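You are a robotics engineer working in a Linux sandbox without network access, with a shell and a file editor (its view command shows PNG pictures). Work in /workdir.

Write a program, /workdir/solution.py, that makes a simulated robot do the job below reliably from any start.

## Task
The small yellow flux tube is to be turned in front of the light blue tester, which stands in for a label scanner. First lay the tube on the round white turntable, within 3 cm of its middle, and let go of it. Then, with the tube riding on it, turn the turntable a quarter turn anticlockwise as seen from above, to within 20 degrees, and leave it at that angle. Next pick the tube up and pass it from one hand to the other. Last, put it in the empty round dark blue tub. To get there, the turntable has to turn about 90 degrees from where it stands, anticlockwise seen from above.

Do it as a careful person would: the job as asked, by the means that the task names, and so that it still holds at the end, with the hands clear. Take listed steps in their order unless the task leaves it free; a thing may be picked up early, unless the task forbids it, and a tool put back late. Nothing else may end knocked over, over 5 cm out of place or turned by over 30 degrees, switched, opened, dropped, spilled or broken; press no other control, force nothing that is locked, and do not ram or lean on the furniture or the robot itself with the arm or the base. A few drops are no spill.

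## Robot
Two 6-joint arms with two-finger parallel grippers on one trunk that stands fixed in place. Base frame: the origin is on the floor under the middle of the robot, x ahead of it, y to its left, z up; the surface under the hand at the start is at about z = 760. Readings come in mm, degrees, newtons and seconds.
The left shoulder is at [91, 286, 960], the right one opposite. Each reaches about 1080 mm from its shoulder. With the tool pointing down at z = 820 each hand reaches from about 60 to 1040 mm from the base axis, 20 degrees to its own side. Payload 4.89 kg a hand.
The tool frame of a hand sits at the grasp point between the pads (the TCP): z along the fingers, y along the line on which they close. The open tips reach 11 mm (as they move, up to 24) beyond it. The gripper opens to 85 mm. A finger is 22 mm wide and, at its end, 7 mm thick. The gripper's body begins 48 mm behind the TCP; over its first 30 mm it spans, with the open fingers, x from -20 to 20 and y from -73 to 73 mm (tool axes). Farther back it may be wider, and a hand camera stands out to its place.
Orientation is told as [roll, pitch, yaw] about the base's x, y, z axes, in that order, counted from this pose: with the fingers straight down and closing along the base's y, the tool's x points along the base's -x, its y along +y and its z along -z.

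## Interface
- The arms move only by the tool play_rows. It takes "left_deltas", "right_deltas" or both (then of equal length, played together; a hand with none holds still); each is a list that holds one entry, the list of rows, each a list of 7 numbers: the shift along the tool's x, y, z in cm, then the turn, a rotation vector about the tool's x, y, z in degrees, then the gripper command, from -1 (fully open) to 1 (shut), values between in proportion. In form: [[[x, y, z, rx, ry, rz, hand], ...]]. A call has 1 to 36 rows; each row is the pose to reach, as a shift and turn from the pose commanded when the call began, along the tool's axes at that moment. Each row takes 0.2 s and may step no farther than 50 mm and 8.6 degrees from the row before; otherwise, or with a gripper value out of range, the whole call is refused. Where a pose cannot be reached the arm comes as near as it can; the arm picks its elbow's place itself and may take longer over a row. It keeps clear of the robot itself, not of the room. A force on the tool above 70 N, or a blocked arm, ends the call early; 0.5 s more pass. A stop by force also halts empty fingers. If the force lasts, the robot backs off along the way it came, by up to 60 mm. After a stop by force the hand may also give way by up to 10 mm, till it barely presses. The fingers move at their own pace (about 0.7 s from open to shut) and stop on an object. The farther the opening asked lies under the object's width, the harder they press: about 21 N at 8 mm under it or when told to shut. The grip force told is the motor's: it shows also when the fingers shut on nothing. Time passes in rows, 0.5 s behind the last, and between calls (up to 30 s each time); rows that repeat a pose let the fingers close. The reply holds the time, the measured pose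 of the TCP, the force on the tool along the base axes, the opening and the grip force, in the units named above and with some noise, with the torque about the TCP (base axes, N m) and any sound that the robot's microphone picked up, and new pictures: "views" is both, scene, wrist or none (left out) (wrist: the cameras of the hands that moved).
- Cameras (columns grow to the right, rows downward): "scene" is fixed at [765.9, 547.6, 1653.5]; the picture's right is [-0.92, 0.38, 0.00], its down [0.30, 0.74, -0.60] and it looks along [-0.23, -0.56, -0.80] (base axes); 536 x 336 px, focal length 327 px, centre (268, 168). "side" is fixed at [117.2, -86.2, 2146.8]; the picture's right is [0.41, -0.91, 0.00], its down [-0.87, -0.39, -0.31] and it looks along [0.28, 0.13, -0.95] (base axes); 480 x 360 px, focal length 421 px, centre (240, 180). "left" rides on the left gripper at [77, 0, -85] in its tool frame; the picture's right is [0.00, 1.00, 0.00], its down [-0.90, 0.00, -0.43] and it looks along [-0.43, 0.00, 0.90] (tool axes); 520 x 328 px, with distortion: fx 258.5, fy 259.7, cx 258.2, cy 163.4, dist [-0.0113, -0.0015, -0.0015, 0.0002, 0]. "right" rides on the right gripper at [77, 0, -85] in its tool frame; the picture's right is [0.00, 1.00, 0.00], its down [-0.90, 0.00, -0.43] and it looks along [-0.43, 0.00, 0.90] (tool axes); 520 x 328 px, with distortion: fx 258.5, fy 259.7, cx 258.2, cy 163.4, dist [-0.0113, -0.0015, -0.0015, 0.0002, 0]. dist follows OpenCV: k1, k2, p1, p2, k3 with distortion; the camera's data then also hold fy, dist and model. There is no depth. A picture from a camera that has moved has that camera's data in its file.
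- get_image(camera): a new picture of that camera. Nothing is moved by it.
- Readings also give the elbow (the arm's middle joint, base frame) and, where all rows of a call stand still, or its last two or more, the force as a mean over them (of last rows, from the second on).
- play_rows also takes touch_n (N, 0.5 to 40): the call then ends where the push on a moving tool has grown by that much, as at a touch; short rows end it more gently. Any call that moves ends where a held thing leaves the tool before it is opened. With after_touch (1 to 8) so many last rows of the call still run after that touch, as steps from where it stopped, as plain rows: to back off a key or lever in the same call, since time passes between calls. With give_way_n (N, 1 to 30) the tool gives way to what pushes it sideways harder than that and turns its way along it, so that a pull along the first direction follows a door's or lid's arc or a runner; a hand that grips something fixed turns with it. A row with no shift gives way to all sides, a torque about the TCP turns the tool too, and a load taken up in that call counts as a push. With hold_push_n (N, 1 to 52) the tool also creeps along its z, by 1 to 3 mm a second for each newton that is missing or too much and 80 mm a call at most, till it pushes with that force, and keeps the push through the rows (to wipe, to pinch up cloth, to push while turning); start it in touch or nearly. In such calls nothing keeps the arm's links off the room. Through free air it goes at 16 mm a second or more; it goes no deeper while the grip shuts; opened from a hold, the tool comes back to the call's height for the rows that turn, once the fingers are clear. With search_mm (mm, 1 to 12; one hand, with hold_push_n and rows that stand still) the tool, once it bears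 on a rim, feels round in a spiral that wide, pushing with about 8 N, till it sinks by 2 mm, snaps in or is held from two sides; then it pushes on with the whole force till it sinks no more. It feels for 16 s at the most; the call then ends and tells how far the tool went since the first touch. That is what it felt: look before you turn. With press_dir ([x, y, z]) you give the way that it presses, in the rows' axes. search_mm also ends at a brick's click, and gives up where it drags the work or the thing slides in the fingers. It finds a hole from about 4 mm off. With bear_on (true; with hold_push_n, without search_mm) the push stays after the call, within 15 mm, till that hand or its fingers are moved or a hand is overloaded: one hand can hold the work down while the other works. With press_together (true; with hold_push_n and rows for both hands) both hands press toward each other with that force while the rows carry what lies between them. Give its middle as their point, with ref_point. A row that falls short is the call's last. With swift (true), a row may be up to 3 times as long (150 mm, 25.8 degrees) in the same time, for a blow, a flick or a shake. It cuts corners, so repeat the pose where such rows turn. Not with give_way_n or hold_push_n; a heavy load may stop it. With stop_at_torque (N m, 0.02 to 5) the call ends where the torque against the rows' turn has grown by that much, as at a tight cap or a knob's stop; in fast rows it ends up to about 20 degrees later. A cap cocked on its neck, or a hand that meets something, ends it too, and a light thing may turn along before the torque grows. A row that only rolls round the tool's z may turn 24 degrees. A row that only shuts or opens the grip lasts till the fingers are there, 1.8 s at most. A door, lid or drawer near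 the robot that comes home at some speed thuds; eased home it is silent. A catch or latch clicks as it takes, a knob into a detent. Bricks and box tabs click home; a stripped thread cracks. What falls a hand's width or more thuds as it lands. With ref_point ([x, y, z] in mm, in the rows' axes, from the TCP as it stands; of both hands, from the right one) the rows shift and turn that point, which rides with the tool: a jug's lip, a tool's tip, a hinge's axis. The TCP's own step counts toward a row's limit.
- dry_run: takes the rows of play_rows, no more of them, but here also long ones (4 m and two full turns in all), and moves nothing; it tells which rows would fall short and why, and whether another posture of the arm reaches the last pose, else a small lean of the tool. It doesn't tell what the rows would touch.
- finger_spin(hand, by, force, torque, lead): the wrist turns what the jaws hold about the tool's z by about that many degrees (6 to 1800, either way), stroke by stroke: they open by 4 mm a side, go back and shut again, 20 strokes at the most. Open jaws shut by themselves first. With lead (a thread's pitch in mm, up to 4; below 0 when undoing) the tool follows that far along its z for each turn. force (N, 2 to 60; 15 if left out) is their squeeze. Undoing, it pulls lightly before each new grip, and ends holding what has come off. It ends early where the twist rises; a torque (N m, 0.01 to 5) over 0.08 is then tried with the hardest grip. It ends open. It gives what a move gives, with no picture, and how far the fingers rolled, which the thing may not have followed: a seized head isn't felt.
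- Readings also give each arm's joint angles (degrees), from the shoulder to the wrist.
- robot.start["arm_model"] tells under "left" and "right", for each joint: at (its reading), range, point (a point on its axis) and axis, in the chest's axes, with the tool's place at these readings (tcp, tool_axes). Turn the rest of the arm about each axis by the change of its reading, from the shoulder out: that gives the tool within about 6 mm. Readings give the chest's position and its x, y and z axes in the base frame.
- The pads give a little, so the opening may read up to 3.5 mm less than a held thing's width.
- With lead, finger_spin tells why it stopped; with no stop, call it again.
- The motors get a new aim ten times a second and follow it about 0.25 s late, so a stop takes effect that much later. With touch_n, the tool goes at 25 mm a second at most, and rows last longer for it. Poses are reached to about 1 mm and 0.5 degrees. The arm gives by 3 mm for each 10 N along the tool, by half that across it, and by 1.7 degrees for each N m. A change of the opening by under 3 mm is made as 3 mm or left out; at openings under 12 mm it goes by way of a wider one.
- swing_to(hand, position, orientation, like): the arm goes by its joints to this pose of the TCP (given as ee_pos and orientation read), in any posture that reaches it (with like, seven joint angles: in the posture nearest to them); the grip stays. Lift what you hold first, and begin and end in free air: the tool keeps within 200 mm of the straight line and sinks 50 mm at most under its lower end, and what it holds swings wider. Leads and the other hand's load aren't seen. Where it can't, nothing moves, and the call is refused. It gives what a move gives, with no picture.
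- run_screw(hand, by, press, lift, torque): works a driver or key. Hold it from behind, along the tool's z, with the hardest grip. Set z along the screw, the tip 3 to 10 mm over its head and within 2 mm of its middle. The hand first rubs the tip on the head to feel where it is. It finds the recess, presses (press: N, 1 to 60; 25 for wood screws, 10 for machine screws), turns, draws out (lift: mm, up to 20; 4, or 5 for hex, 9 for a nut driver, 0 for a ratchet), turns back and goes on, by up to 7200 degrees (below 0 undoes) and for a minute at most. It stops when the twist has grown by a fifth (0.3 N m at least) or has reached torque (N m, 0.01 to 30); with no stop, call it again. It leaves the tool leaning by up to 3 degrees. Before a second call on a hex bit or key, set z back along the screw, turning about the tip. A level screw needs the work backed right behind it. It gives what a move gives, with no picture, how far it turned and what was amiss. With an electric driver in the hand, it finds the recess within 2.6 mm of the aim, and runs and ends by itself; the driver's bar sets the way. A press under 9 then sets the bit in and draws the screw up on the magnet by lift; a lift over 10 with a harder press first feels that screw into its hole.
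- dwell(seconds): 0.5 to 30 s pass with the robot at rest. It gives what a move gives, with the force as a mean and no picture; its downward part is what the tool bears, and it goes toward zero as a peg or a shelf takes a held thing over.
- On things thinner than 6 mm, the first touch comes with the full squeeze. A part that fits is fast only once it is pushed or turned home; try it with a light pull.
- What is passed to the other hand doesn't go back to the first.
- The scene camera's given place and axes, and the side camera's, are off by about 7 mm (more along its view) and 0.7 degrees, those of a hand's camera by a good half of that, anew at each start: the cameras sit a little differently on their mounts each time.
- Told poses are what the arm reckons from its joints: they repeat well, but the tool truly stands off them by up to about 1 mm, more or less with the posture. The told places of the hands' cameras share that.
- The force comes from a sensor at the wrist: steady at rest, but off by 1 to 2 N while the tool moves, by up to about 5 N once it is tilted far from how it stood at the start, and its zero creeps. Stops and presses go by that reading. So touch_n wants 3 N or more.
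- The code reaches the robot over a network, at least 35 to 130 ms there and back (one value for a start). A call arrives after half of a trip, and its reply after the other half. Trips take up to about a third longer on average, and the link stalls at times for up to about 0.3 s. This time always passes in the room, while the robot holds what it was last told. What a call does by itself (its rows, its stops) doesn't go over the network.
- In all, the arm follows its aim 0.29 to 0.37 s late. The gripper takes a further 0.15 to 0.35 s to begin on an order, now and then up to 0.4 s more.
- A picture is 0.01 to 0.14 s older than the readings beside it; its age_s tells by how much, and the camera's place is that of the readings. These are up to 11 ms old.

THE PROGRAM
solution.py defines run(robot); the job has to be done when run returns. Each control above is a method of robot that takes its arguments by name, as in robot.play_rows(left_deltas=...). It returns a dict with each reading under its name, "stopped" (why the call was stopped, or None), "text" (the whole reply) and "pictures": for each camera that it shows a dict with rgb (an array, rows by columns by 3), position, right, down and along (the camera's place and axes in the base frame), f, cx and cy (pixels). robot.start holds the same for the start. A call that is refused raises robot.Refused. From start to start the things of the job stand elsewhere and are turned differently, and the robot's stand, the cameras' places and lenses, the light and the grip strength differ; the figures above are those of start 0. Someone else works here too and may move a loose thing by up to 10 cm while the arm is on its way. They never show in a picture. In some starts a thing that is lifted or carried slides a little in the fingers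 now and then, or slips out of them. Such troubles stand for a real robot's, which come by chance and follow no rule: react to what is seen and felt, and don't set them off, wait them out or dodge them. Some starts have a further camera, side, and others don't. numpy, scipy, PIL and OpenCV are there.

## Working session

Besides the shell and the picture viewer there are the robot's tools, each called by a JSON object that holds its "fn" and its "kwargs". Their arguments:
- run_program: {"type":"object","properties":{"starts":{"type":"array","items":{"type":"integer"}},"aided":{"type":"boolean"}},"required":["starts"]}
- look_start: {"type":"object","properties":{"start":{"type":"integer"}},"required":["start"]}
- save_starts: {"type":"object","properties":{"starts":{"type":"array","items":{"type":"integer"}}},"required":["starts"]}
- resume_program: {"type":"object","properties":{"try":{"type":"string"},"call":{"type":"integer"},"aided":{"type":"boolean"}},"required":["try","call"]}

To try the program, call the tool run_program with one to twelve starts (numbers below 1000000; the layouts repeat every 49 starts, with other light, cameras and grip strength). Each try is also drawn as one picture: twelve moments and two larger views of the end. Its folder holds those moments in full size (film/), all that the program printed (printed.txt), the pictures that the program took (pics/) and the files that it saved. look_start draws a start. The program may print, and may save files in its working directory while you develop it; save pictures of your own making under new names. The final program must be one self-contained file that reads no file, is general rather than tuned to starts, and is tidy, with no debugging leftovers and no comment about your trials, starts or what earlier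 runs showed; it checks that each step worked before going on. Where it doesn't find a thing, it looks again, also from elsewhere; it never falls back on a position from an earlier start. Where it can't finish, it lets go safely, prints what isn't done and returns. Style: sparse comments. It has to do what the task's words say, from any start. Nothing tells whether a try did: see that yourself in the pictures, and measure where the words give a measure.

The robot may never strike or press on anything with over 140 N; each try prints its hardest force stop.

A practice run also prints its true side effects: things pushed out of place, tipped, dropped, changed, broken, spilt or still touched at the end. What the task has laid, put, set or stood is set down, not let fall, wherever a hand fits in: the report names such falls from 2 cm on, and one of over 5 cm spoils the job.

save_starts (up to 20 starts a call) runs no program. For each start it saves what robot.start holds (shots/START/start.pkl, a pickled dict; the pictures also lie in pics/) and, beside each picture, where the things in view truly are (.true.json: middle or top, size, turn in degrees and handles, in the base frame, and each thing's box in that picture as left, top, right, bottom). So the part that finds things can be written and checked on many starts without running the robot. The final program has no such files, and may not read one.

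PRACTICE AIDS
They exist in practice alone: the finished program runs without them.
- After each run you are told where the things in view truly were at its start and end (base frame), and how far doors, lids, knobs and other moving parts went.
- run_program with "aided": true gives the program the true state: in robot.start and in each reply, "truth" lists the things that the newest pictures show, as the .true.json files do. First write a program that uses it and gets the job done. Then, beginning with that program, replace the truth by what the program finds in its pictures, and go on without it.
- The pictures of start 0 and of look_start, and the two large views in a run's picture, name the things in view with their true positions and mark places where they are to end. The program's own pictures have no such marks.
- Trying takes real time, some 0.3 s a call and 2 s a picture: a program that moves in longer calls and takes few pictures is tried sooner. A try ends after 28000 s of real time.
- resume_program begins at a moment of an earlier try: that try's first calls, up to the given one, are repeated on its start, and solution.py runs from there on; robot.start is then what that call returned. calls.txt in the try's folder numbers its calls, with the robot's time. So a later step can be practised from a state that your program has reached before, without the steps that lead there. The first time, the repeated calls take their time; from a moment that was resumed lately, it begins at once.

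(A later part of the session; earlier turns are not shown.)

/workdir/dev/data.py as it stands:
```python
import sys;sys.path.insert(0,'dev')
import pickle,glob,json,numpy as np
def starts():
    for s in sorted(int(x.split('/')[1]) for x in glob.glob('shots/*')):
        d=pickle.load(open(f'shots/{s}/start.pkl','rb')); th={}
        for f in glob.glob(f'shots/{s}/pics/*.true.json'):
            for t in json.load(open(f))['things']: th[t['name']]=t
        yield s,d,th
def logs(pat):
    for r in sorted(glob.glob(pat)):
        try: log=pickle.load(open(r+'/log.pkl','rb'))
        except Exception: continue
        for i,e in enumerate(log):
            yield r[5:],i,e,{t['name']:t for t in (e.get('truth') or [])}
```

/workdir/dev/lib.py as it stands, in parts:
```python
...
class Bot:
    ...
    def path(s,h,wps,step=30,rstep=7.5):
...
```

View /workdir/dev/v1.png

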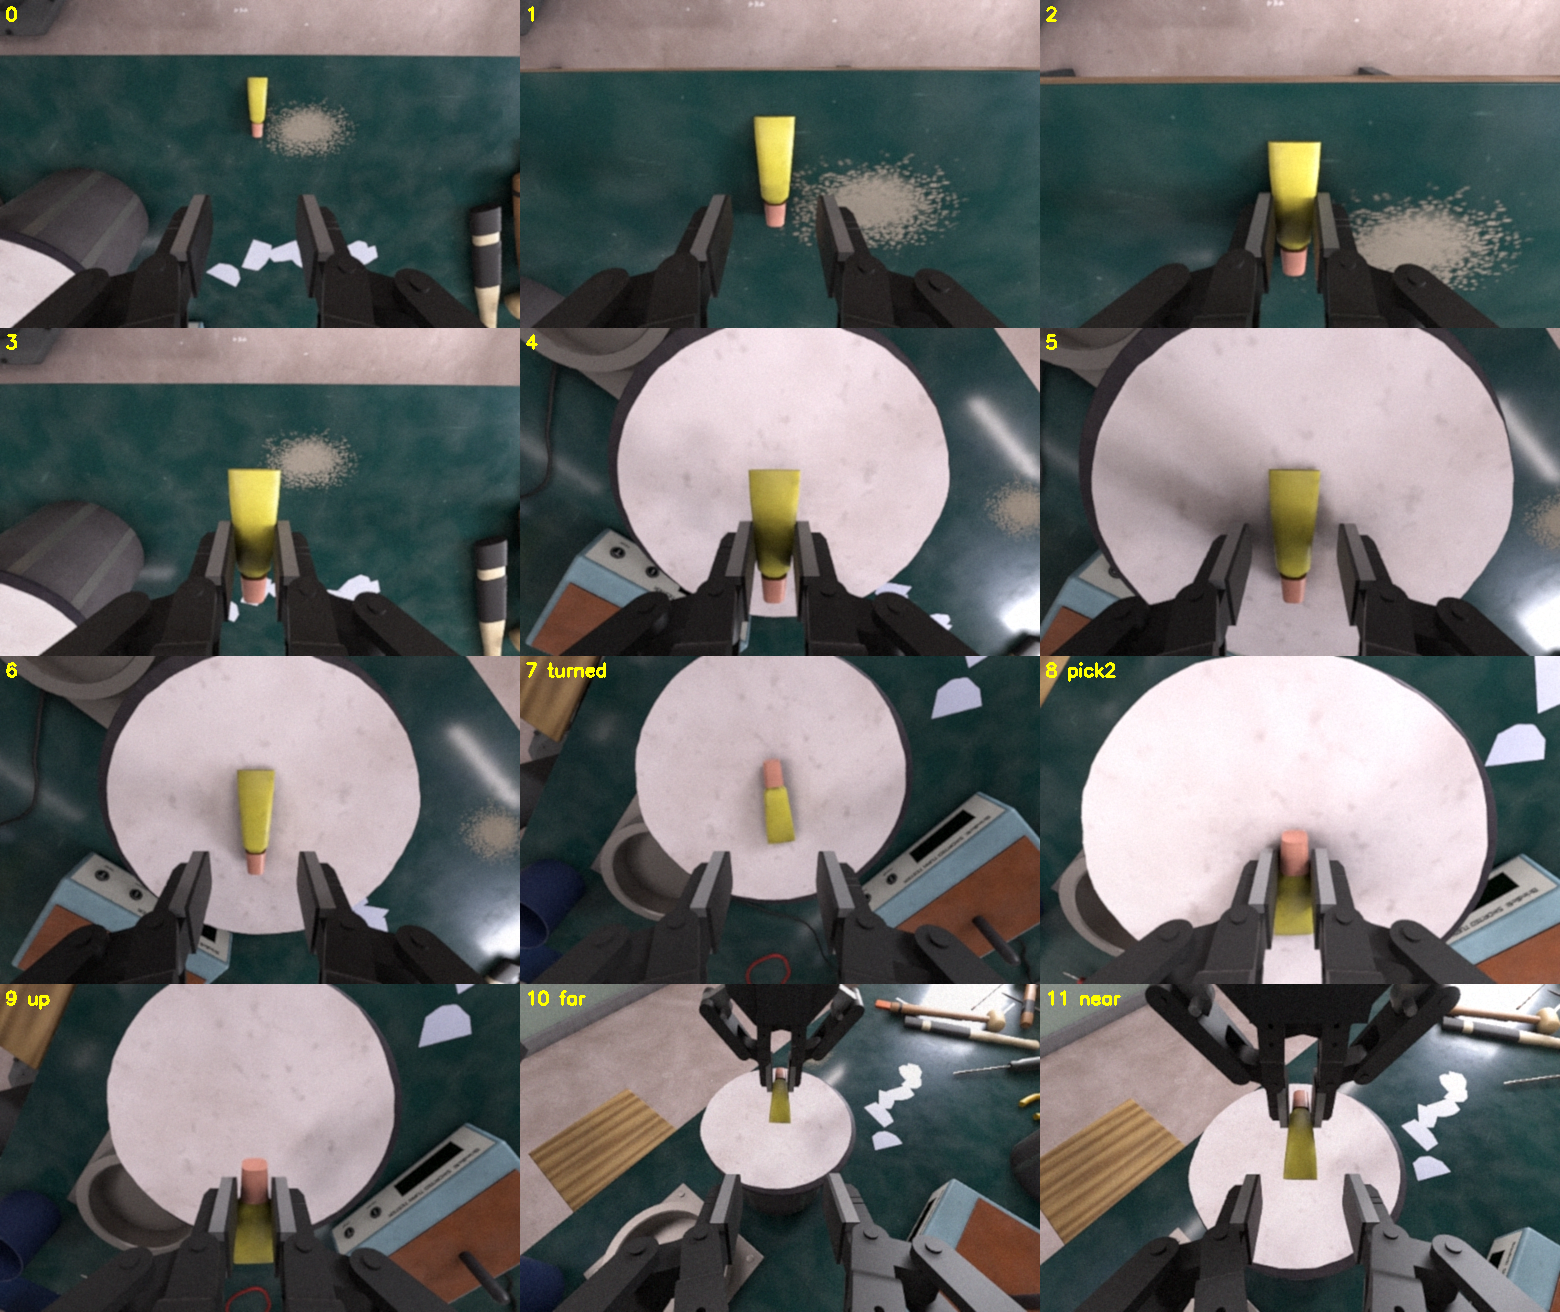

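View /workdir/dev/v.png

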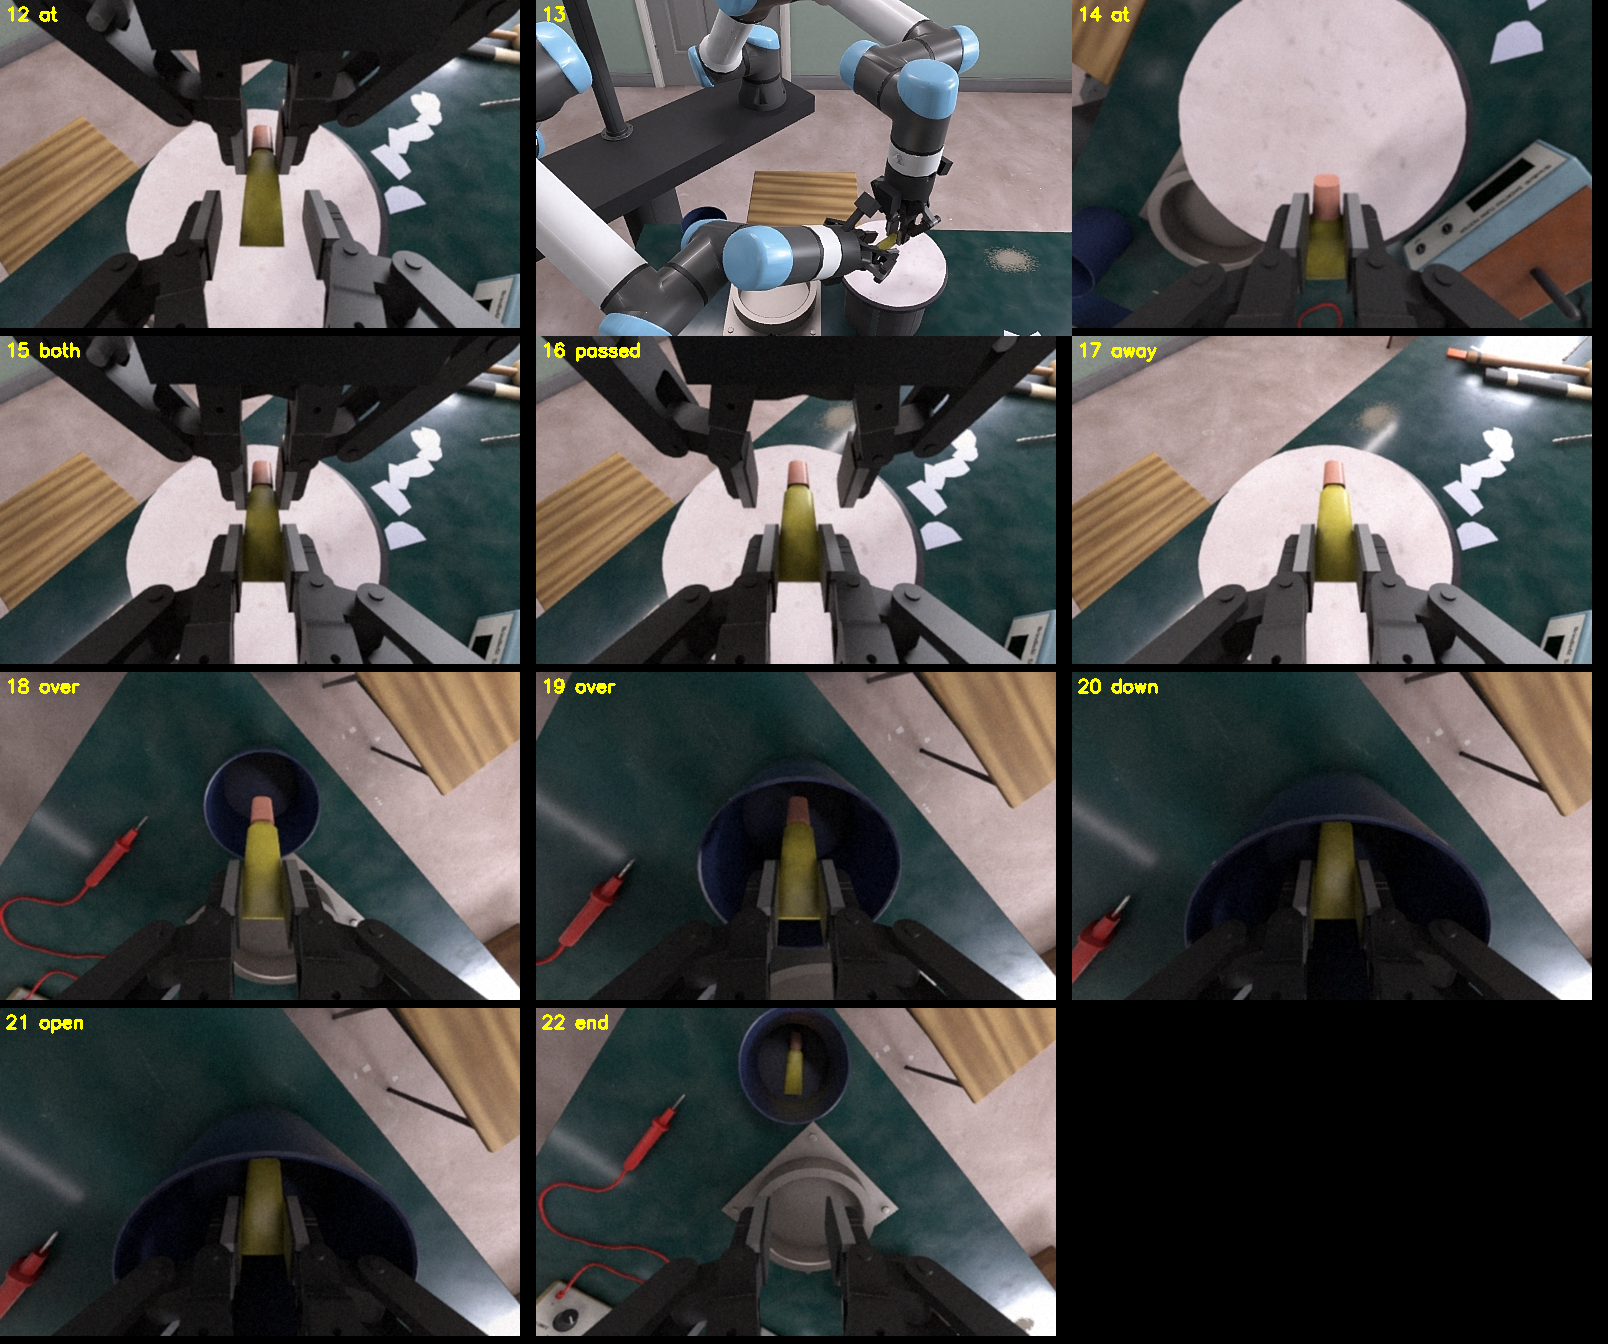

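```bash
cd /workdir && python3 - <<'E'
import sys;sys.path.insert(0,'dev')
from data import *
import collections
D=collections.defaultdict(list)
for s,d,th in starts():
    for c,p in d['pictures'].items():
        D[c].append([p['f'],*p.get('dist',[0]*5),*p['rgb'].shape[:2],*p['position']])
    D['pose'].append([*d['left_ee_pos'],*d['right_ee_pos']])
np.set_printoptions(suppress=True,precision=3,linewidth=200)
for c in D: print(c,len(D[c]),'\n',np.min(D[c],0),'\n',np.max(D[c],0))
print(d.keys(), d['pictures']['left'].keys())
E
ls runs/007_start7; cat runs/007_start7/calls.txt | head -70; find runs -name out.txt | head -2
```

```text
scene 49 
 [ 276.6    0.     0.     0.     0.     0.   336.   536.   172.7 -746.2 1381. ] 
 [ 461.6    0.     0.     0.     0.     0.   336.   536.  1364.9  827.1 1722.9]
right 49 
 [ 258.5     -0.011   -0.002   -0.002    0.       0.     328.     520.     390.    -176.9   1143.9  ] 
 [ 258.5     -0.011   -0.002   -0.002    0.       0.     328.     520.     516.6     13.    1247.7  ]
left 49 
 [ 258.5     -0.011   -0.002   -0.002    0.       0.     328.     520.     349.3    299.9   1141.3  ] 
 [ 258.5     -0.011   -0.002   -0.002    0.       0.     328.     520.     581.5    513.8   1250.2  ]
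side 49 
 [ 253.7    0.     0.     0.     0.     0.   360.   480.    -6.8  -86.2 1785. ] 
 [ 494.5    0.     0.     0.     0.     0.   360.   480.   879.7  393.4 2150.4]
pose 49 
 [ 427.2  298.8 1056.9  465.8 -176.7 1060.1] 
 [ 659.1  513.5 1166.2  592.7   13.3 1164.1]
dict_keys(['stopped', 'text', 'time', 'left_ee_pos', 'left_orientation', 'left_contact_force', 'left_moment', 'left_opening', 'left_grip_force', 'left_joint angles', 'left_elbow', 'right_ee_pos', 'right_orientation', 'right_contact_force', 'right_moment', 'right_opening', 'right_grip_force', 'right_joint angles', 'right_elbow', 'chest position', 'chest axes', 'pictures', 'arm_model']) dict_keys(['position', 'right', 'down', 'along', 'f', 'cx', 'cy', 'fy', 'dist', 'model', 'age_s', 'rgb'])
calls.txt
film
film.png
log.pkl
out.txt
pics
printed.txt
solution.py
1 2.0 s play_rows
2 4.5 s play_rows
3 4.6 s get_image
4 5.8 s play_rows
5 8.0 s play_rows
6 8.1 s get_image
7 9.9 s play_rows
8 11.5 s play_rows
9 11.6 s get_image
10 14.0 s play_rows
11 14.1 s get_image
12 17.0 s play_rows
13 17.1 s get_image
14 18.3 s play_rows
15 20.2 s play_rows
16 21.8 s play_rows
17 21.9 s get_image
18 23.3 s play_rows
19 23.4 s get_image
20 26.8 s play_rows
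21 28.2 s play_rows
22 30.0 s play_rows
23 37.6 s play_rows
24 39.0 s play_rows
25 42.6 s play_rows
26 42.7 s get_image
27 44.0 s play_rows
28 45.6 s play_rows
29 47.4 s play_rows
30 47.5 s get_image
31 49.1 s play_rows
32 49.2 s get_image
33 53.2 s play_rows
34 53.3 s get_image
35 55.1 s play_rows
36 55.2 s get_image
37 57.9 s play_rows
38 58.0 s get_image
39 58.2 s get_image
40 58.3 s get_image
41 60.1 s play_rows
42 60.1 s get_image
43 62.4 s play_rows
44 62.4 s get_image
45 63.8 s play_rows
46 66.0 s play_rows
47 66.1 s get_image
48 70.1 s play_rows
49 70.2 s get_image
50 72.0 s play_rows
51 72.1 s get_image
52 75.5 s play_rows
53 75.6 s get_image
54 81.6 s play_rows
55 81.7 s get_image
56 84.1 s play_rows
57 85.5 s play_rows
58 85.5 s get_image
runs/007_start9/out.txt
runs/007_start10/out.txt
```

```bash
cd /workdir && cut -c1-190 runs/007_start7/out.txt; python3 - <<'E'
import pickle
log=pickle.load(open('runs/007_start7/log.pkl','rb'))
print(log[5]['state'])
E
```

```text
2.0 right go [ 480 -230 1100] -> [480.0, -230.2, 1099.5] [0.1, 0.0, 0.0] F [0.3, 0.2, 0.0] op 85.3 0.0 
4.5 left go [848. 410. 987.] -> [848.0, 410.2, 986.8] [-0.2, -0.1, -44.9] F [0.1, -0.3, 0.3] op 39.6 0.1 
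   tube  ([848.0, 410.0, 767.0], -45.0, 0, [760.0, 774.0], 'rel', array([2.000e-01, 6.000e-01, 2.198e+02])) tt 0.0 [792.0, 127.0, 906.0] tub [420.0, -38.0, 803.0]
5.8 left go [848. 410. 987.] -> [848.0, 410.2, 986.7] [0.3, 0.3, -44.8] F [-0.1, -0.2, 0.3] op 39.6 0.0 
8.0 left go [848. 410. 822.] -> [848.4, 409.4, 821.9] [-0.1, -0.2, -45.2] F [-0.2, -0.2, 0.5] op 39.6 0.1 
   tube  ([848.0, 410.0, 767.0], -45.0, 0, [760.0, 774.0], 'rel', array([ 0.9,  0.2, 54.9])) tt 0.0 [792.0, 127.0, 906.0] tub [420.0, -38.0, 803.0]
9.9 left go [848. 410. 785.] -> [847.7, 410.3, 785.7] [0.0, -0.2, -45.2] F [-0.1, 0.0, 0.6] op 39.6 0.0 
11.5 left grip 0 -> [847.8, 410.3, 785.7] [0.0, -0.2, -45.2] F [0.1, 0.0, 0.6] op 18.7 22.0 
   tube  ([848.0, 410.0, 767.0], -46.0, 0, [760.0, 774.0], 'rel', array([-0.3, -0.1, 18.7])) tt 0.0 [792.0, 127.0, 906.0] tub [420.0, -38.0, 803.0]
14.0 left go [848. 410. 975.] -> [848.4, 409.1, 974.7] [0.1, 0.2, -44.8] F [-0.1, 0.0, -0.4] op 18.7 22.0 
   tube  ([848.0, 409.0, 956.0], -45.0, 0, [949.0, 963.0], 'rel', array([ 0.1, -0.4, 18.7])) tt 0.0 [792.0, 127.0, 906.0] tub [420.0, -38.0, 803.0]
17.0 left go [792. 127. 972.] -> [791.7, 127.1, 972.1] [-0.1, 0.1, -5.3] F [0.1, 0.2, 0.4] op 18.7 21.8 
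   tube  ([791.0, 127.0, 953.0], -6.0, 0, [946.0, 961.0], 'rel', array([ 0.7, -0.1, 19.1])) tt 0.0 [792.0, 127.0, 906.0] tub [420.0, -38.0, 803.0]
18.3 left go [792. 127. 948.] -> [791.7, 127.3, 948.2] [-0.1, 0.1, -4.8] F [0.2, 0.1, 0.1] op 18.7 21.7 
20.2 left go [792. 127. 927.] -> [792.0, 127.3, 937.1] [-0.1, 0.1, -4.8] F [-0.2, -0.3, 1.6] op 18.7 22.3 stopped in row 6 (left hand): the force on the tool changed by as much as was asked;
21.8 left grip 40 -> [791.9, 127.3, 937.1] [0.3, -0.2, -4.8] F [-0.2, -0.4, 0.6] op 40.7 0.1 
   tube  ([791.0, 127.0, 919.0], -5.0, 3, [911.0, 926.0], 'rel', array([ 0.9, -0.5, 18.1])) tt 0.0 [792.0, 127.0, 906.0] tub [420.0, -38.0, 803.0]
23.3 left go [792. 127. 982.] -> [792.3, 127.1, 982.1] [-0.1, 0.2, -5.3] F [0.0, 0.0, -0.1] op 40.7 0.1 
   tube  ([791.0, 127.0, 919.0], -5.0, 3, [911.0, 926.0], 'rel', array([ 1.1, -0.1, 63.1])) tt 0.0 [792.0, 127.0, 906.0] tub [420.0, -38.0, 803.0]
26.8 left go [801.7 187.8 982. ] -> [801.5, 187.2, 982.0] [0.0, -0.1, -94.9] F [0.2, -0.2, 0.6] op 0.0 15.0 
28.2 left go [801.7 187.8 944. ] -> [802.0, 188.0, 943.5] [0.0, -0.1, -94.9] F [0.3, 0.0, 0.4] op 0.0 14.8 
30.0 left go [801.7 187.8 927. ] -> [802.1, 187.8, 934.4] [0.0, -0.1, -94.9] F [-0.2, 0.3, 1.4] op 0.0 12.5 stopped in row 6 (left hand): the force on the tool changed by as much as was aske
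37.6 left arc -> [731.6, 129.3, 934.3] [0.3, -0.5, -5.0] F [2.6, 1.5, 8.1] op 0.0 14.4 
[-0.02, 0.02, 0.02]
39.0 left go [731.6 129.3 984.3] -> [730.9, 129.0, 981.0] [0.2, -0.3, -5.0] F [-0.2, 0.1, 0.2] op 0.0 14.8 
42.6 left go [ 792.  127. 1012.] -> [792.0, 127.1, 1011.8] [0.1, 0.0, -95.1] F [-0.3, 0.1, 0.1] op 40.0 0.1 
   tube turned ([793.0, 127.0, 919.0], 92.0, 3, [911.0, 926.0], 'rel', array([-0. ,  0.8, 92.8])) tt 96.8 [792.0, 127.0, 906.0] tub [420.0, -38.0, 803.0]
44.0 left go [792.5 142.  965. ] -> [792.1, 141.2, 964.6] [-0.3, 0.2, -88.2] F [0.1, -0.2, 0.5] op 40.0 0.0 
45.6 left go [792.5 142.  937. ] -> [792.3, 142.4, 937.3] [0.1, -0.1, -87.9] F [0.4, -0.1, 0.6] op 40.0 0.1 
47.4 left grip 0 -> [792.3, 142.3, 937.3] [0.1, -0.1, -87.9] F [0.2, -0.2, 0.7] op 16.9 21.5 
   tube pick2 ([793.0, 127.0, 919.0], 91.0, 3, [911.0, 926.0], 'rel', array([-15.3,   0.1,  18.3])) tt 96.8 [792.0, 127.0, 906.0] tub [420.0, -38.0, 803.0]
49.1 left go [ 792.  127. 1000.] -> [792.5, 126.5, 1000.0] [-0.3, -0.2, -95.0] F [0.2, -0.2, -0.1] op 16.9 22.0 
   tube up ([791.0, 112.0, 981.0], 84.0, 3, [974.0, 989.0], 'rel', array([-14.5,  -0.1,  19.1])) tt 96.8 [792.0, 127.0, 906.0] tub [420.0, -38.0, 803.0]
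53.2 right go [ 777.   -44.7 1071.9] -> [776.7, -44.4, 1072.3] [0.0, 56.8, -94.9] F [-1.1, 1.3, -2.7] op 42.1 0.1 
   tube far ([791.0, 112.0, 981.0], 84.0, 3, [974.0, 989.0], 'rel', array([  9.6,   0.9, 181.4])) tt 96.8 [792.0, 127.0, 906.0] tub [420.0, -38.0, 803.0]
55.1 right go [ 784.7   43.  1014.7] -> [784.9, 43.0, 1014.1] [-0.2, 57.3, -95.3] F [-1.3, 1.2, -2.3] op 42.1 0.0 
   tube near ([791.0, 112.0, 981.0], 84.0, 3, [974.0, 989.0], 'rel', array([ 9.6, -0. , 76.2])) tt 96.8 [792.0, 127.0, 906.0] tub [420.0, -38.0, 803.0]
57.9 right go [787.9  80.6 990.2] -> [787.9, 80.8, 990.8] [0.5, 57.0, -94.7] F [-1.0, 1.2, -2.4] op 42.1 0.0 
   tube at ([791.0, 112.0, 981.0], 84.0, 3, [974.0, 989.0], 'rel', array([ 8.9,  0.3, 31.6])) tt 96.8 [792.0, 127.0, 906.0] tub [420.0, -38.0, 803.0]
   tube at ([791.0, 112.0, 981.0], 84.0, 3, [974.0, 989.0], 'rel', array([-15.1,  -0.4,  18.8])) tt 96.8 [792.0, 127.0, 906.0] tub [420.0, -38.0, 803.0]
['chest position: [-0.0, 0.0, 960.0]', 'chest axes: [[1.0, 0.0, 0.0], [0.0, 1.0, 0.0], [0.0, 0.0, 1.0]]']
60.1 right grip 0 -> [787.9, 80.6, 990.7] [0.4, 57.0, -94.8] F [-1.4, 0.8, -2.1] op 20.9 22.0 
60.1 left -> [792.8, 127.1, 999.7] [-0.2, -0.2, -95.0] F [0.0, 0.0, 0.6] op 16.9 21.9 
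   tube both ([791.0, 112.0, 981.0], 85.0, 3, [974.0, 989.0], 'rel', array([ 9. ,  0.2, 31.7])) tt 96.8 [792.0, 127.0, 906.0] tub [420.0, -38.0, 803.0]
62.4 left grip 45 -> [792.8, 127.1, 999.7] [-0.2, -0.2, -95.0] F [-0.3, -0.2, 0.3] op 45.7 0.0 
   tube passed ([791.0, 112.0, 981.0], 85.0, 3, [974.0, 989.0], 'rel', array([ 9.1,  0.1, 31.6])) tt 96.8 [792.0, 127.0, 906.0] tub [420.0, -38.0, 803.0]
63.8 left go [ 796.4  176.8 1030. ] -> [795.7, 177.0, 1030.4] [0.0, 0.2, -95.0] F [-0.4, -0.5, -0.2] op 45.7 0.1 
66.0 left go [ 729.4  326.2 1080. ] -> [729.6, 326.0, 1079.9] [0.2, 0.0, -95.0] F [0.3, -0.3, 0.1] op 45.7 0.1 
   tube away ([791.0, 112.0, 981.0], 85.0, 3, [974.0, 989.0], 'rel', array([ 8.8,  0.4, 31.5])) tt 96.8 [792.0, 127.0, 906.0] tub [420.0, -38.0, 803.0]
70.1 right go [420. -38. 963.] -> [420.8, -39.8, 964.1] [0.1, 0.2, 0.0] F [0.4, 0.0, -0.2] op 20.9 22.3 
   tube over ([411.0, -40.0, 933.0], -180.0, 57, [901.0, 964.0], 'rel', array([ 9.7, -0.3, 31.1])) tt 96.8 [792.0, 127.0, 906.0] tub [420.0, -38.0, 803.0]
72.0 right go [423. -38. 863.] -> [422.8, -38.1, 862.8] [-0.3, -0.1, 0.0] F [0.3, -0.2, 0.1] op 20.9 22.1 
   tube over ([414.0, -38.0, 831.0], -179.0, 57, [799.0, 863.0], 'rel', array([ 8.9,  0.3, 31.8])) tt 96.8 [792.0, 127.0, 906.0] tub [420.0, -38.0, 803.0]
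75.5 right go [423. -38. 803.] -> [423.4, -38.0, 816.9] [0.1, 0.3, 0.0] F [-0.3, -0.4, 0.2] op 21.2 22.3 stopped in row 14 (right hand): the force on the tool changed by as much as was asked
   tube down ([410.0, -37.0, 791.0], 179.0, 43, [763.0, 819.0], 'rel', array([13.3,  1. , 26. ])) tt 96.8 [792.0, 127.0, 906.0] tub [420.0, -38.0, 803.0]
81.6 right grip 28 -> [423.1, -37.7, 817.3] [0.2, 0.3, 0.0] F [0.2, 0.2, 0.3] op 21.2 0.0 
   tube open ([409.0, -37.0, 791.0], 179.0, 43, [763.0, 819.0], 'rel', array([14. ,  0.6, 26.4])) tt 96.8 [792.0, 127.0, 906.0] tub [420.0, -38.0, 803.0]
84.1 right go [ 423.  -38. 1003.] -> [422.1, -37.8, 1003.0] [-0.1, -0.3, 0.0] F [0.6, -0.2, -0.7] op 27.7 0.0 
85.5 right go [ 480.  -38. 1003.] -> [479.8, -38.0, 1002.4] [0.2, 0.2, 0.0] F [0.3, -0.1, -0.8] op 27.7 0.0 
   tube end ([421.0, -37.0, 771.0], 176.0, 3, [763.0, 779.0], 'rel', array([5.800e+01, 2.000e-01, 2.316e+02])) tt 96.8 [792.0, 127.0, 906.0] tub [420.0, -39.0, 803.0]
{'stopped': None, 'time': 21.8, 'left_ee_pos': [791.9, 127.3, 937.1], 'left_orientation': [0.3, -0.2, -4.8], 'left_contact_force': [-0.2, -0.4, 0.6], 'left_mean force': [-0.03, -0.18, 0.59], 'left_moment': [0.06, -0.03, 0.01], 'left_opening': 40.7, 'left_grip_force': 0.1, 'left_joint angles': [12.1, 43.8, 0.0, 59.1, 103.1, 90.3, 7.3], 'left_elbow': [346.0, 350.9, 1267.1], 'right_ee_pos': [480.2, -230.0, 1099.5], 'right_orientation': [0.0, 0.0, 0.0], 'right_contact_force': [0.3, 0.0, -0.1], 'right_mean force': [0.19, -0.18, -0.29], 'right_moment': [0.0, 0.04, -0.01], 'right_opening': 85.3, 'right_grip_force': 0.0, 'right_joint angles': [7.4, -6.6, 0.0, 102.5, 96.0, 90.0, 7.4], 'right_elbow': [10.9, -419.0, 1382.2], "left joints allow a turn about the tool's z of": [180.0, -160.0], 'chest position': [-0.0, 0.0, 960.0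], 'chest axes': [[1.0, 0.0, 0.0], [0.0, 1.0, 0.0], [0.0, 0.0, 1.0]]}
```

```bash
cd /workdir && cp src/b_vision.py dev/b_vision_old.py && cp src/a_head.py dev/a_head_old.py && cat > src/a_head.py <<'E'
"""Lay the flux tube on the turntable, turn it a quarter, pass the tube on and put it in the tub."""
import itertools

import cv2
import numpy as np
from scipy.ndimage import map_coordinates
from scipy.optimize import least_squares
from scipy.spatial.transform import Rotation

# Lengths are in mm, angles in degrees, places in the base frame.
BENCH_Z = 760.0
PLATE_R, PLATE_THICK, STAND_R, STAND_HEIGHT = 99.5, 22.0, 80.0, 152.0
TUB_R, TUB_WALL, TUB_HEIGHT, TUB_FLOOR = 49.5, 2.5, 85.0, 3.0
TUBE_HALF = 7.0
UP = np.array([0.0, 0.0, 1.0])


class Trouble(Exception):
    pass


def rot(axis, angle):
    return Rotation.from_euler(axis, angle, degrees=True).as_matrix()


def turned_by(vector):
    return Rotation.from_rotvec(vector, degrees=True).as_matrix()


def turn_of(axes):
    return Rotation.from_matrix(axes).as_rotvec(degrees=True)


def heading(angle):
    return np.array([np.cos(np.radians(angle)), np.sin(np.radians(angle)), 0.0])


def bearing(vector):
    return float(np.degrees(np.arctan2(vector[1], vector[0])))


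def wrap(angle):
    return (angle + 180.0) % 360.0 - 180.0


def flat_distance(a, b):
    return np.linalg.norm((np.asarray(a) - b)[..., :2], axis=-1)


class Pose:
    def __init__(self, place, axes=np.eye(3)):
        self.place, self.axes = np.array(place, float), axes

    def __mul__(self, other):
        return Pose(self.place + self.axes @ other.place, self.axes @ other.axes)

    def inverse(self):
        return Pose(-self.axes.T @ self.place, self.axes.T)

    def moved(self, shift):
        return Pose(self.place + shift, self.axes)

    def back(self, distance):
        return self.moved(-distance * self.axes[:, 2])

    def at_height(self, z):
        return self.moved((z - self.place[2]) * UP)

    def points(self, local):
        return self.place + np.asarray(local, float) @ self.axes.T

    def direction(self):
        return bearing(self.axes[:, 0])

    def gap(self, other):
        return np.linalg.norm(self.place - other.place), np.linalg.norm(turn_of(self.axes.T @ other.axes))


def ring(count):
    return np.array([heading(a) for a in np.arange(count) * 360 / count])


def loft(sections):
    return np.vstack([ring(16)[:, [2, 0, 1]] * [0, w, h] + [x, 0, z] for x, z, w, h in sections])


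# The tube's frame: x toward the cap, y across its width. Sections: x, z, half width, half height.
BODY = loft([(-33.0, -6.0, 10.7, 0.7), (-22.0, -2.5, 10.4, 4.5), (12.0, 0.0, 8.3, 7.0), (17.0, 0.0, 4.5, 4.5)])
CAP = loft([(17.0, 0.0, 6.6, 6.6), (33.0, 0.0, 5.7, 5.7)])
TUBE = np.vstack([BODY, CAP])
PLATE = PLATE_R * ring(90)
TUB = np.vstack([TUB_R * ring(45), TUB_R * ring(45) + TUB_HEIGHT * UP])
E
cat > src/b_vision.py <<'E'


class View:
    """A picture with its camera, which stands off its told place by shift."""

    def __init__(self, picture, shift=np.zeros(3)):
        self.rgb = cv2.GaussianBlur(np.asarray(picture["rgb"], np.float32), (0, 0), 0.6)
        self.f = picture["f"]
        self.matrix = np.array([[self.f, 0, picture["cx"]], [0, picture.get("fy", self.f), picture["cy"]], [0, 0, 1]])
        self.dist = np.array(picture.get("dist", np.zeros(5)), float)
        self.eye = np.array(picture["position"], float) + shift
        self.axes = np.array([picture[k] for k in ("right", "down", "along")], float)

    def pixels(self, points):
        local = (np.atleast_2d(points) - self.eye) @ self.axes.T
        return cv2.projectPoints(local, np.zeros(3), np.zeros(3), self.matrix, self.dist)[0][:, 0]

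    def on_level(self, pixels, z):
        plain = cv2.undistortPoints(np.array(pixels, float).reshape(-1, 1, 2), self.matrix, self.dist)[:, 0]
        rays = np.c_[plain, np.ones(len(plain))] @ self.axes
        return self.eye + rays * ((z - self.eye[2]) / np.minimum(rays[:, 2:], -0.05))

    def shows(self, pixels):
        return np.all((pixels > 1) & (pixels < np.array(self.rgb.shape[1::-1]) - 2), axis=-1)

    def yellow(self):
        r, g, b = cv2.split(self.rgb)
        chroma = np.minimum(r, g) - b
        return (chroma > 0.25 * np.maximum(r, g) + 3) & (np.abs(r - g) < 0.42 * chroma + 2)

    def blue(self):
        r, g, b = cv2.split(cv2.GaussianBlur(self.rgb, (0, 0), 0.8))
        return (b - np.maximum(g, 0.9 * r) > 0.24 * b + 1.5) & (g - r < 0.6 * (b - r))

    def edges(self, mask, pixels, normals, reach):
        """Where the region of the mask ends along each normal, and whether it does end there."""
        t = np.arange(-reach - 2.5, reach + 2.6, 0.5)
        line = pixels[:, None] + normals[:, None] * t[:, None]
        at = [line[..., 1], line[..., 0]]
        colour = np.stack([map_coordinates(c, at, order=1, mode="nearest") for c in cv2.split(self.rgb)], -1)
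        inside = map_coordinates(mask.astype(np.float32), at, order=1, mode="nearest")
        step = np.linalg.norm(colour[:, 6:-4] - colour[:, 4:-6], axis=-1)
        gate = (inside[:, 1:-9] > 0.5) & (inside[:, 10:] < 0.5) & self.shows(line[:, 5:-5])
        score = step * gate * np.exp(-0.5 * (t[5:-5] / reach) ** 2)
        return line[np.arange(len(line)), score.argmax(1) + 5], score.max(1) > 1.5


def blobs(mask, least):
    count, labels, stats, _ = cv2.connectedComponentsWithStats(mask.astype(np.uint8))
    for i in range(1, count):
        if stats[i, cv2.CC_STAT_AREA] >= least:
            yield labels == i


def points_of(mask):
    return np.argwhere(mask)[:, ::-1].astype(float)


def outline(view, pose, part, others):
    """Points of a part's outline that the other parts leave free, with their pixels and outward normals."""
    pixels = view.pixels(pose.points(part))
    corner = cv2.convexHull(pixels.astype(np.float32), returnPoints=False)[:, 0]
    corner = np.r_[corner, corner[0]]
    sides = np.diff(pixels[corner], axis=0)
    run = np.r_[0, np.cumsum(np.linalg.norm(sides, axis=1))]
    at = np.linspace(0, run[-1], len(part), endpoint=False)
    local = np.stack([np.interp(at, run, part[corner, k]) for k in range(3)], 1)
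    side = sides[np.searchsorted(run, at, side="right") - 1]
    normals = np.c_[side[:, 1], -side[:, 0]] / np.linalg.norm(side, axis=1, keepdims=True)
    pixels = view.pixels(pose.points(local))
    free = np.ones(len(local), bool)
    for other in others:
        hull = cv2.convexHull(view.pixels(pose.points(other)).astype(np.float32))
        free &= np.array([cv2.pointPolygonTest(hull, tuple(p), True) < -2 for p in pixels])
    return local, pixels, normals, free


def fit(view, parts, masks, guess, leeway, reaches):
    """Fit a shape to its edges. leeway: how far it may be off the guess, along and about its own axes.

    Returns the pose and, for each part, the share of its outline that is seen where it belongs."""
    def pose_of(d):
        return guess * Pose(d[:3], turned_by(d[3:]))

    def misses(d):
        return [((view.pixels(pose_of(d).points(x)) - at) * n).sum(1) * found for x, at, n, found, _ in marks]

    def residuals(d):
        miss = np.concatenate(misses(d)) / max(0.6, 0.25 * span)
        return np.r_[0.5 * np.sign(miss) * np.sqrt(np.log1p(miss ** 2)), d / leeway]

    scale = view.f / np.linalg.norm(guess.place - view.eye)
    d = np.zeros(6)
    for reach in reaches:
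        span, marks = max(2, round(reach * scale)), []
        for part, mask in zip(parts, masks):
            local, pixels, normals, free = outline(view, pose_of(d), part, [p for p in parts if p is not part])
            at, found = view.edges(mask, pixels, normals, span)
            marks.append((local, at, normals, found & free, max(free.sum(), 1)))
        d = least_squares(residuals, d, method="lm", max_nfev=60).x
    near = max(1.3, 0.6 * reaches[-1] * scale)
    return pose_of(d), [(m[3] & (np.abs(e) < near)).sum() / m[4] for m, e in zip(marks, misses(d))]


def tube_masks(view, pose):
    """Body and cap pixels; before a dark ground, burnt-out pixels count as either."""
    pixels = view.pixels(pose.points(TUBE))
    low, high = pixels.min(0), pixels.max(0)
    margin = 0.3 * (high - low).max() + 3
    low, high = np.maximum(low - margin, 0).astype(int), np.maximum(high + margin, 1).astype(int)
    around = view.rgb[low[1]:high[1], low[0]:high[0]].reshape(-1, 3)
    ground = np.median(around, axis=0) if len(around) else np.zeros(3)
    r, g, b = cv2.split(view.rgb)
    burnt = (np.minimum(r, g) > 215) & (ground.min() < 140)
    redness = max(0.1, (ground[0] - ground[1]) / (ground[0] + 10) + 0.08)
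    return view.yellow() | burnt, ((r - g > redness * (r + 10)) & (b < g + 0.4 * (r - g))) | burnt


def fit_tube(view, guess, leeway):
    pose, (body, cap) = fit(view, (BODY, CAP), tube_masks(view, guess), guess, np.array(leeway), (7, 4, 2, 1))
    return pose, (2 * body + cap) / 3


def tube_guesses(view, z):
    """Yellow patches that would have about the size of the tube's body if they lay at this height."""
    for blob in blobs(view.yellow(), 10):
        points = view.on_level(points_of(blob), z)
        spread, axes = np.linalg.eigh(np.cov(points[:, :2].T))
        width, length = np.sqrt(12 * np.maximum(spread, 0))
        if 25 < length < 80 and 5 < width < 42:
            yield points.mean(0), bearing(axes[:, 1]), np.hypot(np.log(length / 48), 0.5 * np.log(width / 20))


def tubes_in(view, z, z_leeway=3.0):
    """Yields each (pose, score) of a tube that may lie with its middle at about this height."""
    for middle, angle, _ in sorted(tube_guesses(view, z), key=lambda g: g[2])[:4]:
        guesses = [Pose(middle + 10 * heading(a), rot("z", a)) for a in (angle, angle + 180)]
        yield max((fit_tube(view, g, [10, 10, z_leeway, 8, 2, 15]) for g in guesses), key=lambda f: f[1])


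def plates_in(view):
    """Yields each (pose, score) of a level white disc; its size in the picture gives its height."""
    z, white = BENCH_Z + STAND_HEIGHT, view.rgb.min(2)
    for level in (110, 145, 180, 215):
        for blob in blobs(white > level, 0.5 * (PLATE_R * view.f / (view.eye[2] - z + 300)) ** 2):
            border = points_of(blob & ~cv2.erode(blob.astype(np.uint8), None).astype(bool))
            if len(border) < 40:
                continue
            points = view.on_level(border[::max(1, len(border) // 500)], z)[:, :2]
            three = points[np.random.default_rng(0).integers(len(points), size=(400, 3))]
            solved = np.linalg.pinv(np.dstack([2 * three, np.ones((400, 3))])) @ (three ** 2).sum(2, keepdims=True)
            middles = solved[:, :2, 0]
            radii = np.linalg.norm(three[:, 0] - middles, axis=1)
            on = np.abs(np.linalg.norm(points - middles[:, None], axis=2) - radii[:, None]) < 3
            votes = on.sum(1) * (np.abs(radii / PLATE_R - 1) < 0.2)
            if votes.max() >= 20:
                guess = Pose(view.eye + (np.r_[middles[votes.argmax()], z] - view.eye) * PLATE_R / radii[votes.argmax()])
                pose, (share,) = fit(view, (PLATE,), (white > level,), guess, [10, 10, 10, 0.01, 0.01, 0.01], (6, 3, 2.5))
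                yield pose, share


def tubs_in(view):
    """Yields each (pose of its foot, score) of a dark blue tub on the bench."""
    blue = view.blue()
    for blob in blobs(cv2.morphologyEx(blue.astype(np.uint8), cv2.MORPH_CLOSE, None, iterations=2), 60):
        points = view.on_level(points_of(blob), BENCH_Z + TUB_HEIGHT / 2)
        if 0.3 < np.linalg.norm(points.std(0)) / TUB_R < 1.6:
            guess = Pose(points.mean(0)).at_height(BENCH_Z)
            pose, (share,) = fit(view, (TUB,), (blue,), guess, [30, 30, 2, 0.01, 0.01, 0.01], (25, 12, 6, 3, 2))
            yield pose, share
E
cat > dev/t_fix.py <<'E'
import sys;sys.path.insert(0,'dev')
from data import *
exec(open('src/a_head.py').read()+open('src/b_vision.py').read())
import time
from multiprocessing import Pool
def one(a):
    s,d,th=a; out=[]
    T={'plate':np.array(th['turntable plate']['top']),'tub':np.array(th['dark blue tub']['centre'])-[0,0,43],'tube':np.array(th['yellow flux tube']['centre'])}
    for c,p in d['pictures'].items():
        v=View(p)
        for n,fn in (('plate',plates_in),('tub',tubs_in),('tube',lambda v:tubes_in(v,767))):
            t0=time.time()
            for pose,sc in fn(v): out.append((s,c,n,pose.place-T[n],sc,pose.place))
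            out.append((s,c,'t'+n,None,time.time()-t0,None))
    return out
R=sum(Pool(4).map(one,list(starts())),[])
pickle.dump(R,open('dev/fix.pkl','wb'))
for n in ('plate','tub','tube'):
    print('==',n,'time',max(r[4] for r in R if r[2]=='t'+n))
    for c in ('scene','side','left','right'):
        good=[max([r for r in R if r[0]==s and r[1]==c and r[2]==n and np.linalg.norm(r[3][:2])<45],key=lambda r:r[4],default=None) for s in range(49)]
        g=[r for r in good if r]; bad=[r for r in R if r[1]==c and r[2]==n and np.linalg.norm(r[3][:2])>=45]
        if g: print(c,len(g),'score',np.percentile([r[4] for r in g],[0,10,50,100]).round(2),'err',np.std([r[3] for r in g],0).round(1),np.abs([r[3] for r in g]).max(0).round(),'mean',np.mean([r[3] for r in g],0).round(1))
        print('   bad',[(r[0],round(r[4],2),r[5].round().tolist()) for r in sorted(bad,key=lambda r:-r[4])[:4]])
    best=[max([r for r in R if r[0]==s and r[2]==n],key=lambda r:r[4]) for s in range(49)]
    print('wrong best',[(r[0],r[1],round(r[4],2),r[5].round()) for r in best if np.linalg.norm(r[3][:2])>45])
E
nproc; OMP_NUM_THREADS=1 python3 dev/t_fix.py
```

```text
2
== plate time 9.469549179077148
scene 49 score [0.99 1.   1.   1.  ] err [ 9.5 10.7 10.1] [30. 24. 44.] mean [ -2.9   0.4 -13.6]
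   bad [(12, np.float64(0.89), [538.0, -67.0, 708.0]), (26, np.float64(0.77), [-685.0, 877.0, 833.0]), (17, np.float64(0.76), [-225.0, 222.0, 791.0]), (17, np.float64(0.76), [-254.0, 218.0, 771.0])]
side 49 score [0.94 0.96 1.   1.  ] err [8.3 6.  7.7] [32. 15. 45.] mean [ 14.8   2.8 -21.1]
   bad [(6, np.float64(0.82), [621.0, -99.0, 693.0]), (8, np.float64(0.81), [1110.0, -224.0, 714.0]), (12, np.float64(0.8), [616.0, -343.0, 677.0]), (24, np.float64(0.79), [604.0, -86.0, 671.0])]
left 47 score [0.19 0.26 0.5  0.74] err [8.  9.3 8.4] [37. 33. 29.] mean [ 12.9  -7.2 -11.6]
   bad [(4, np.float64(0.33), [789.0, 54.0, 878.0]), (4, np.float64(0.33), [802.0, 40.0, 864.0]), (15, np.float64(0.32), [839.0, 8.0, 859.0]), (15, np.float64(0.31), [828.0, 20.0, 871.0])]
right 49 score [0.31 0.38 0.6  0.86] err [5.9 3.1 6.2] [37. 13. 29.] mean [10.7  6.6 -7.8]
   bad [(20, np.float64(0.36), [851.0, -71.0, 899.0]), (34, np.float64(0.34), [845.0, 143.0, 872.0]), (0, np.float64(0.33), [891.0, -154.0, 920.0]), (34, np.float64(0.33), [848.0, 144.0, 869.0])]
wrong best []
== tub time 1.1342854499816895
scene 33 score [0.42 0.52 0.74 0.94] err [11.9 10.4  0.4] [30. 29.  2.] mean [-6.4  0.3 -1.2]
   bad [(32, np.float64(0.56), [-439.0, -780.0, 760.0]), (10, np.float64(0.53), [-500.0, -777.0, 760.0]), (34, np.float64(0.5), [-707.0, -1239.0, 761.0]), (39, np.float64(0.5), [-617.0, -742.0, 760.0])]
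side 48 score [0.12 0.42 0.56 0.81] err [9.2 9.  0.2] [28. 33.  1.] mean [ 1.6 -2.8 -0.3]
   bad [(37, np.float64(0.5), [73.0, -629.0, 760.0]), (24, np.float64(0.38), [18.0, -655.0, 760.0]), (34, np.float64(0.34), [87.0, -582.0, 760.0]), (23, np.float64(0.33), [60.0, -621.0, 760.0])]
   bad [(18, np.float64(0.04), [452.0, -34.0, 760.0]), (16, np.float64(0.02), [485.0, -23.0, 760.0]), (32, np.float64(0.02), [1021.0, -37.0, 760.0]), (11, np.float64(0.01), [394.0, -54.0, 760.0])]
right 30 score [0.02 0.18 0.56 0.94] err [4.6 8.1 1.5] [16. 35.  6.] mean [-0.2 -1.1 -1.4]
   bad [(5, np.float64(0.02), [352.0, -106.0, 760.0])]
wrong best [(10, 'scene', np.float64(0.53), array([-500., -777.,  760.]))]
== tube time 2.1578454971313477
scene 49 score [0.85 0.92 1.   1.  ] err [ 9.1 10.2  0.2] [22. 29.  1.] mean [-1.7 -0.5  0.1]
   bad [(22, np.float64(0.72), [1365.0, 208.0, 767.0]), (38, np.float64(0.7), [593.0, 330.0, 767.0]), (35, np.float64(0.67), [1347.0, 186.0, 769.0]), (41, np.float64(0.66), [939.0, -339.0, 767.0])]
side 49 score [0.67 0.96 1.   1.  ] err [7.4 6.4 0.1] [19. 15.  0.] mean [2.6 1.5 0.1]
   bad [(13, np.float64(0.97), [1375.0, 203.0, 766.0]), (48, np.float64(0.97), [1673.0, 513.0, 766.0]), (9, np.float64(0.96), [1367.0, 142.0, 766.0]), (14, np.float64(0.93), [1341.0, 186.0, 768.0])]
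left 49 score [0.46 0.97 1.   1.  ] err [4.7 3.2 0.4] [13.  9.  1.] mean [-1.3  0.7  0.1]
   bad [(21, np.float64(0.31), [1297.0, 198.0, 769.0]), (24, np.float64(0.24), [1272.0, 198.0, 768.0])]
right 31 score [0.48 0.54 0.83 1.  ] err [6.7 6.7 0.4] [24. 13.  1.] mean [-1.5  0.5  0.4]
   bad [(3, np.float64(0.42), [873.0, -504.0, 767.0])]
wrong best []
```

```bash
cd /workdir && cat > dev/t_tubv.py <<'E'
import sys;sys.path.insert(0,'dev')
from data import *
exec(open('src/a_head.py').read()+open('src/b_vision.py').read())
R=pickle.load(open('dev/fix.pkl','rb')); tiles=[]
for s,d,th in starts():
    for c in ('scene','side'):
        g=[r for r in R if r[0]==s and r[1]==c and r[2]=='tub' and np.linalg.norm(r[3][:2])<45 and r[4]>0.35]
        if g: continue
        v=View(d['pictures'][c]); u=v.pixels(np.array(th['dark blue tub']['centre']))[0].astype(int)
        def crop(im): return cv2.resize(cv2.getRectSubPix(im,(70,70),(float(u[0]),float(u[1]))),None,fx=2.5,fy=2.5,interpolation=0)
        a=crop(d['pictures'][c]['rgb'])[:,:,::-1].copy(); m=crop(np.dstack([v.blue().astype(np.uint8)*255]*3))
        cv2.putText(a,f'{s}{c}',(2,14),0,.5,(0,255,255)); tiles.append(np.hstack([a,m]))
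while len(tiles)%4: tiles.append(tiles[0]*0)
cv2.imwrite('dev/v.png',np.vstack([np.hstack(tiles[i:i+4]) for i in range(0,len(tiles),4)]))
E
python3 dev/t_tubv.py
```

```text
(no output)
```

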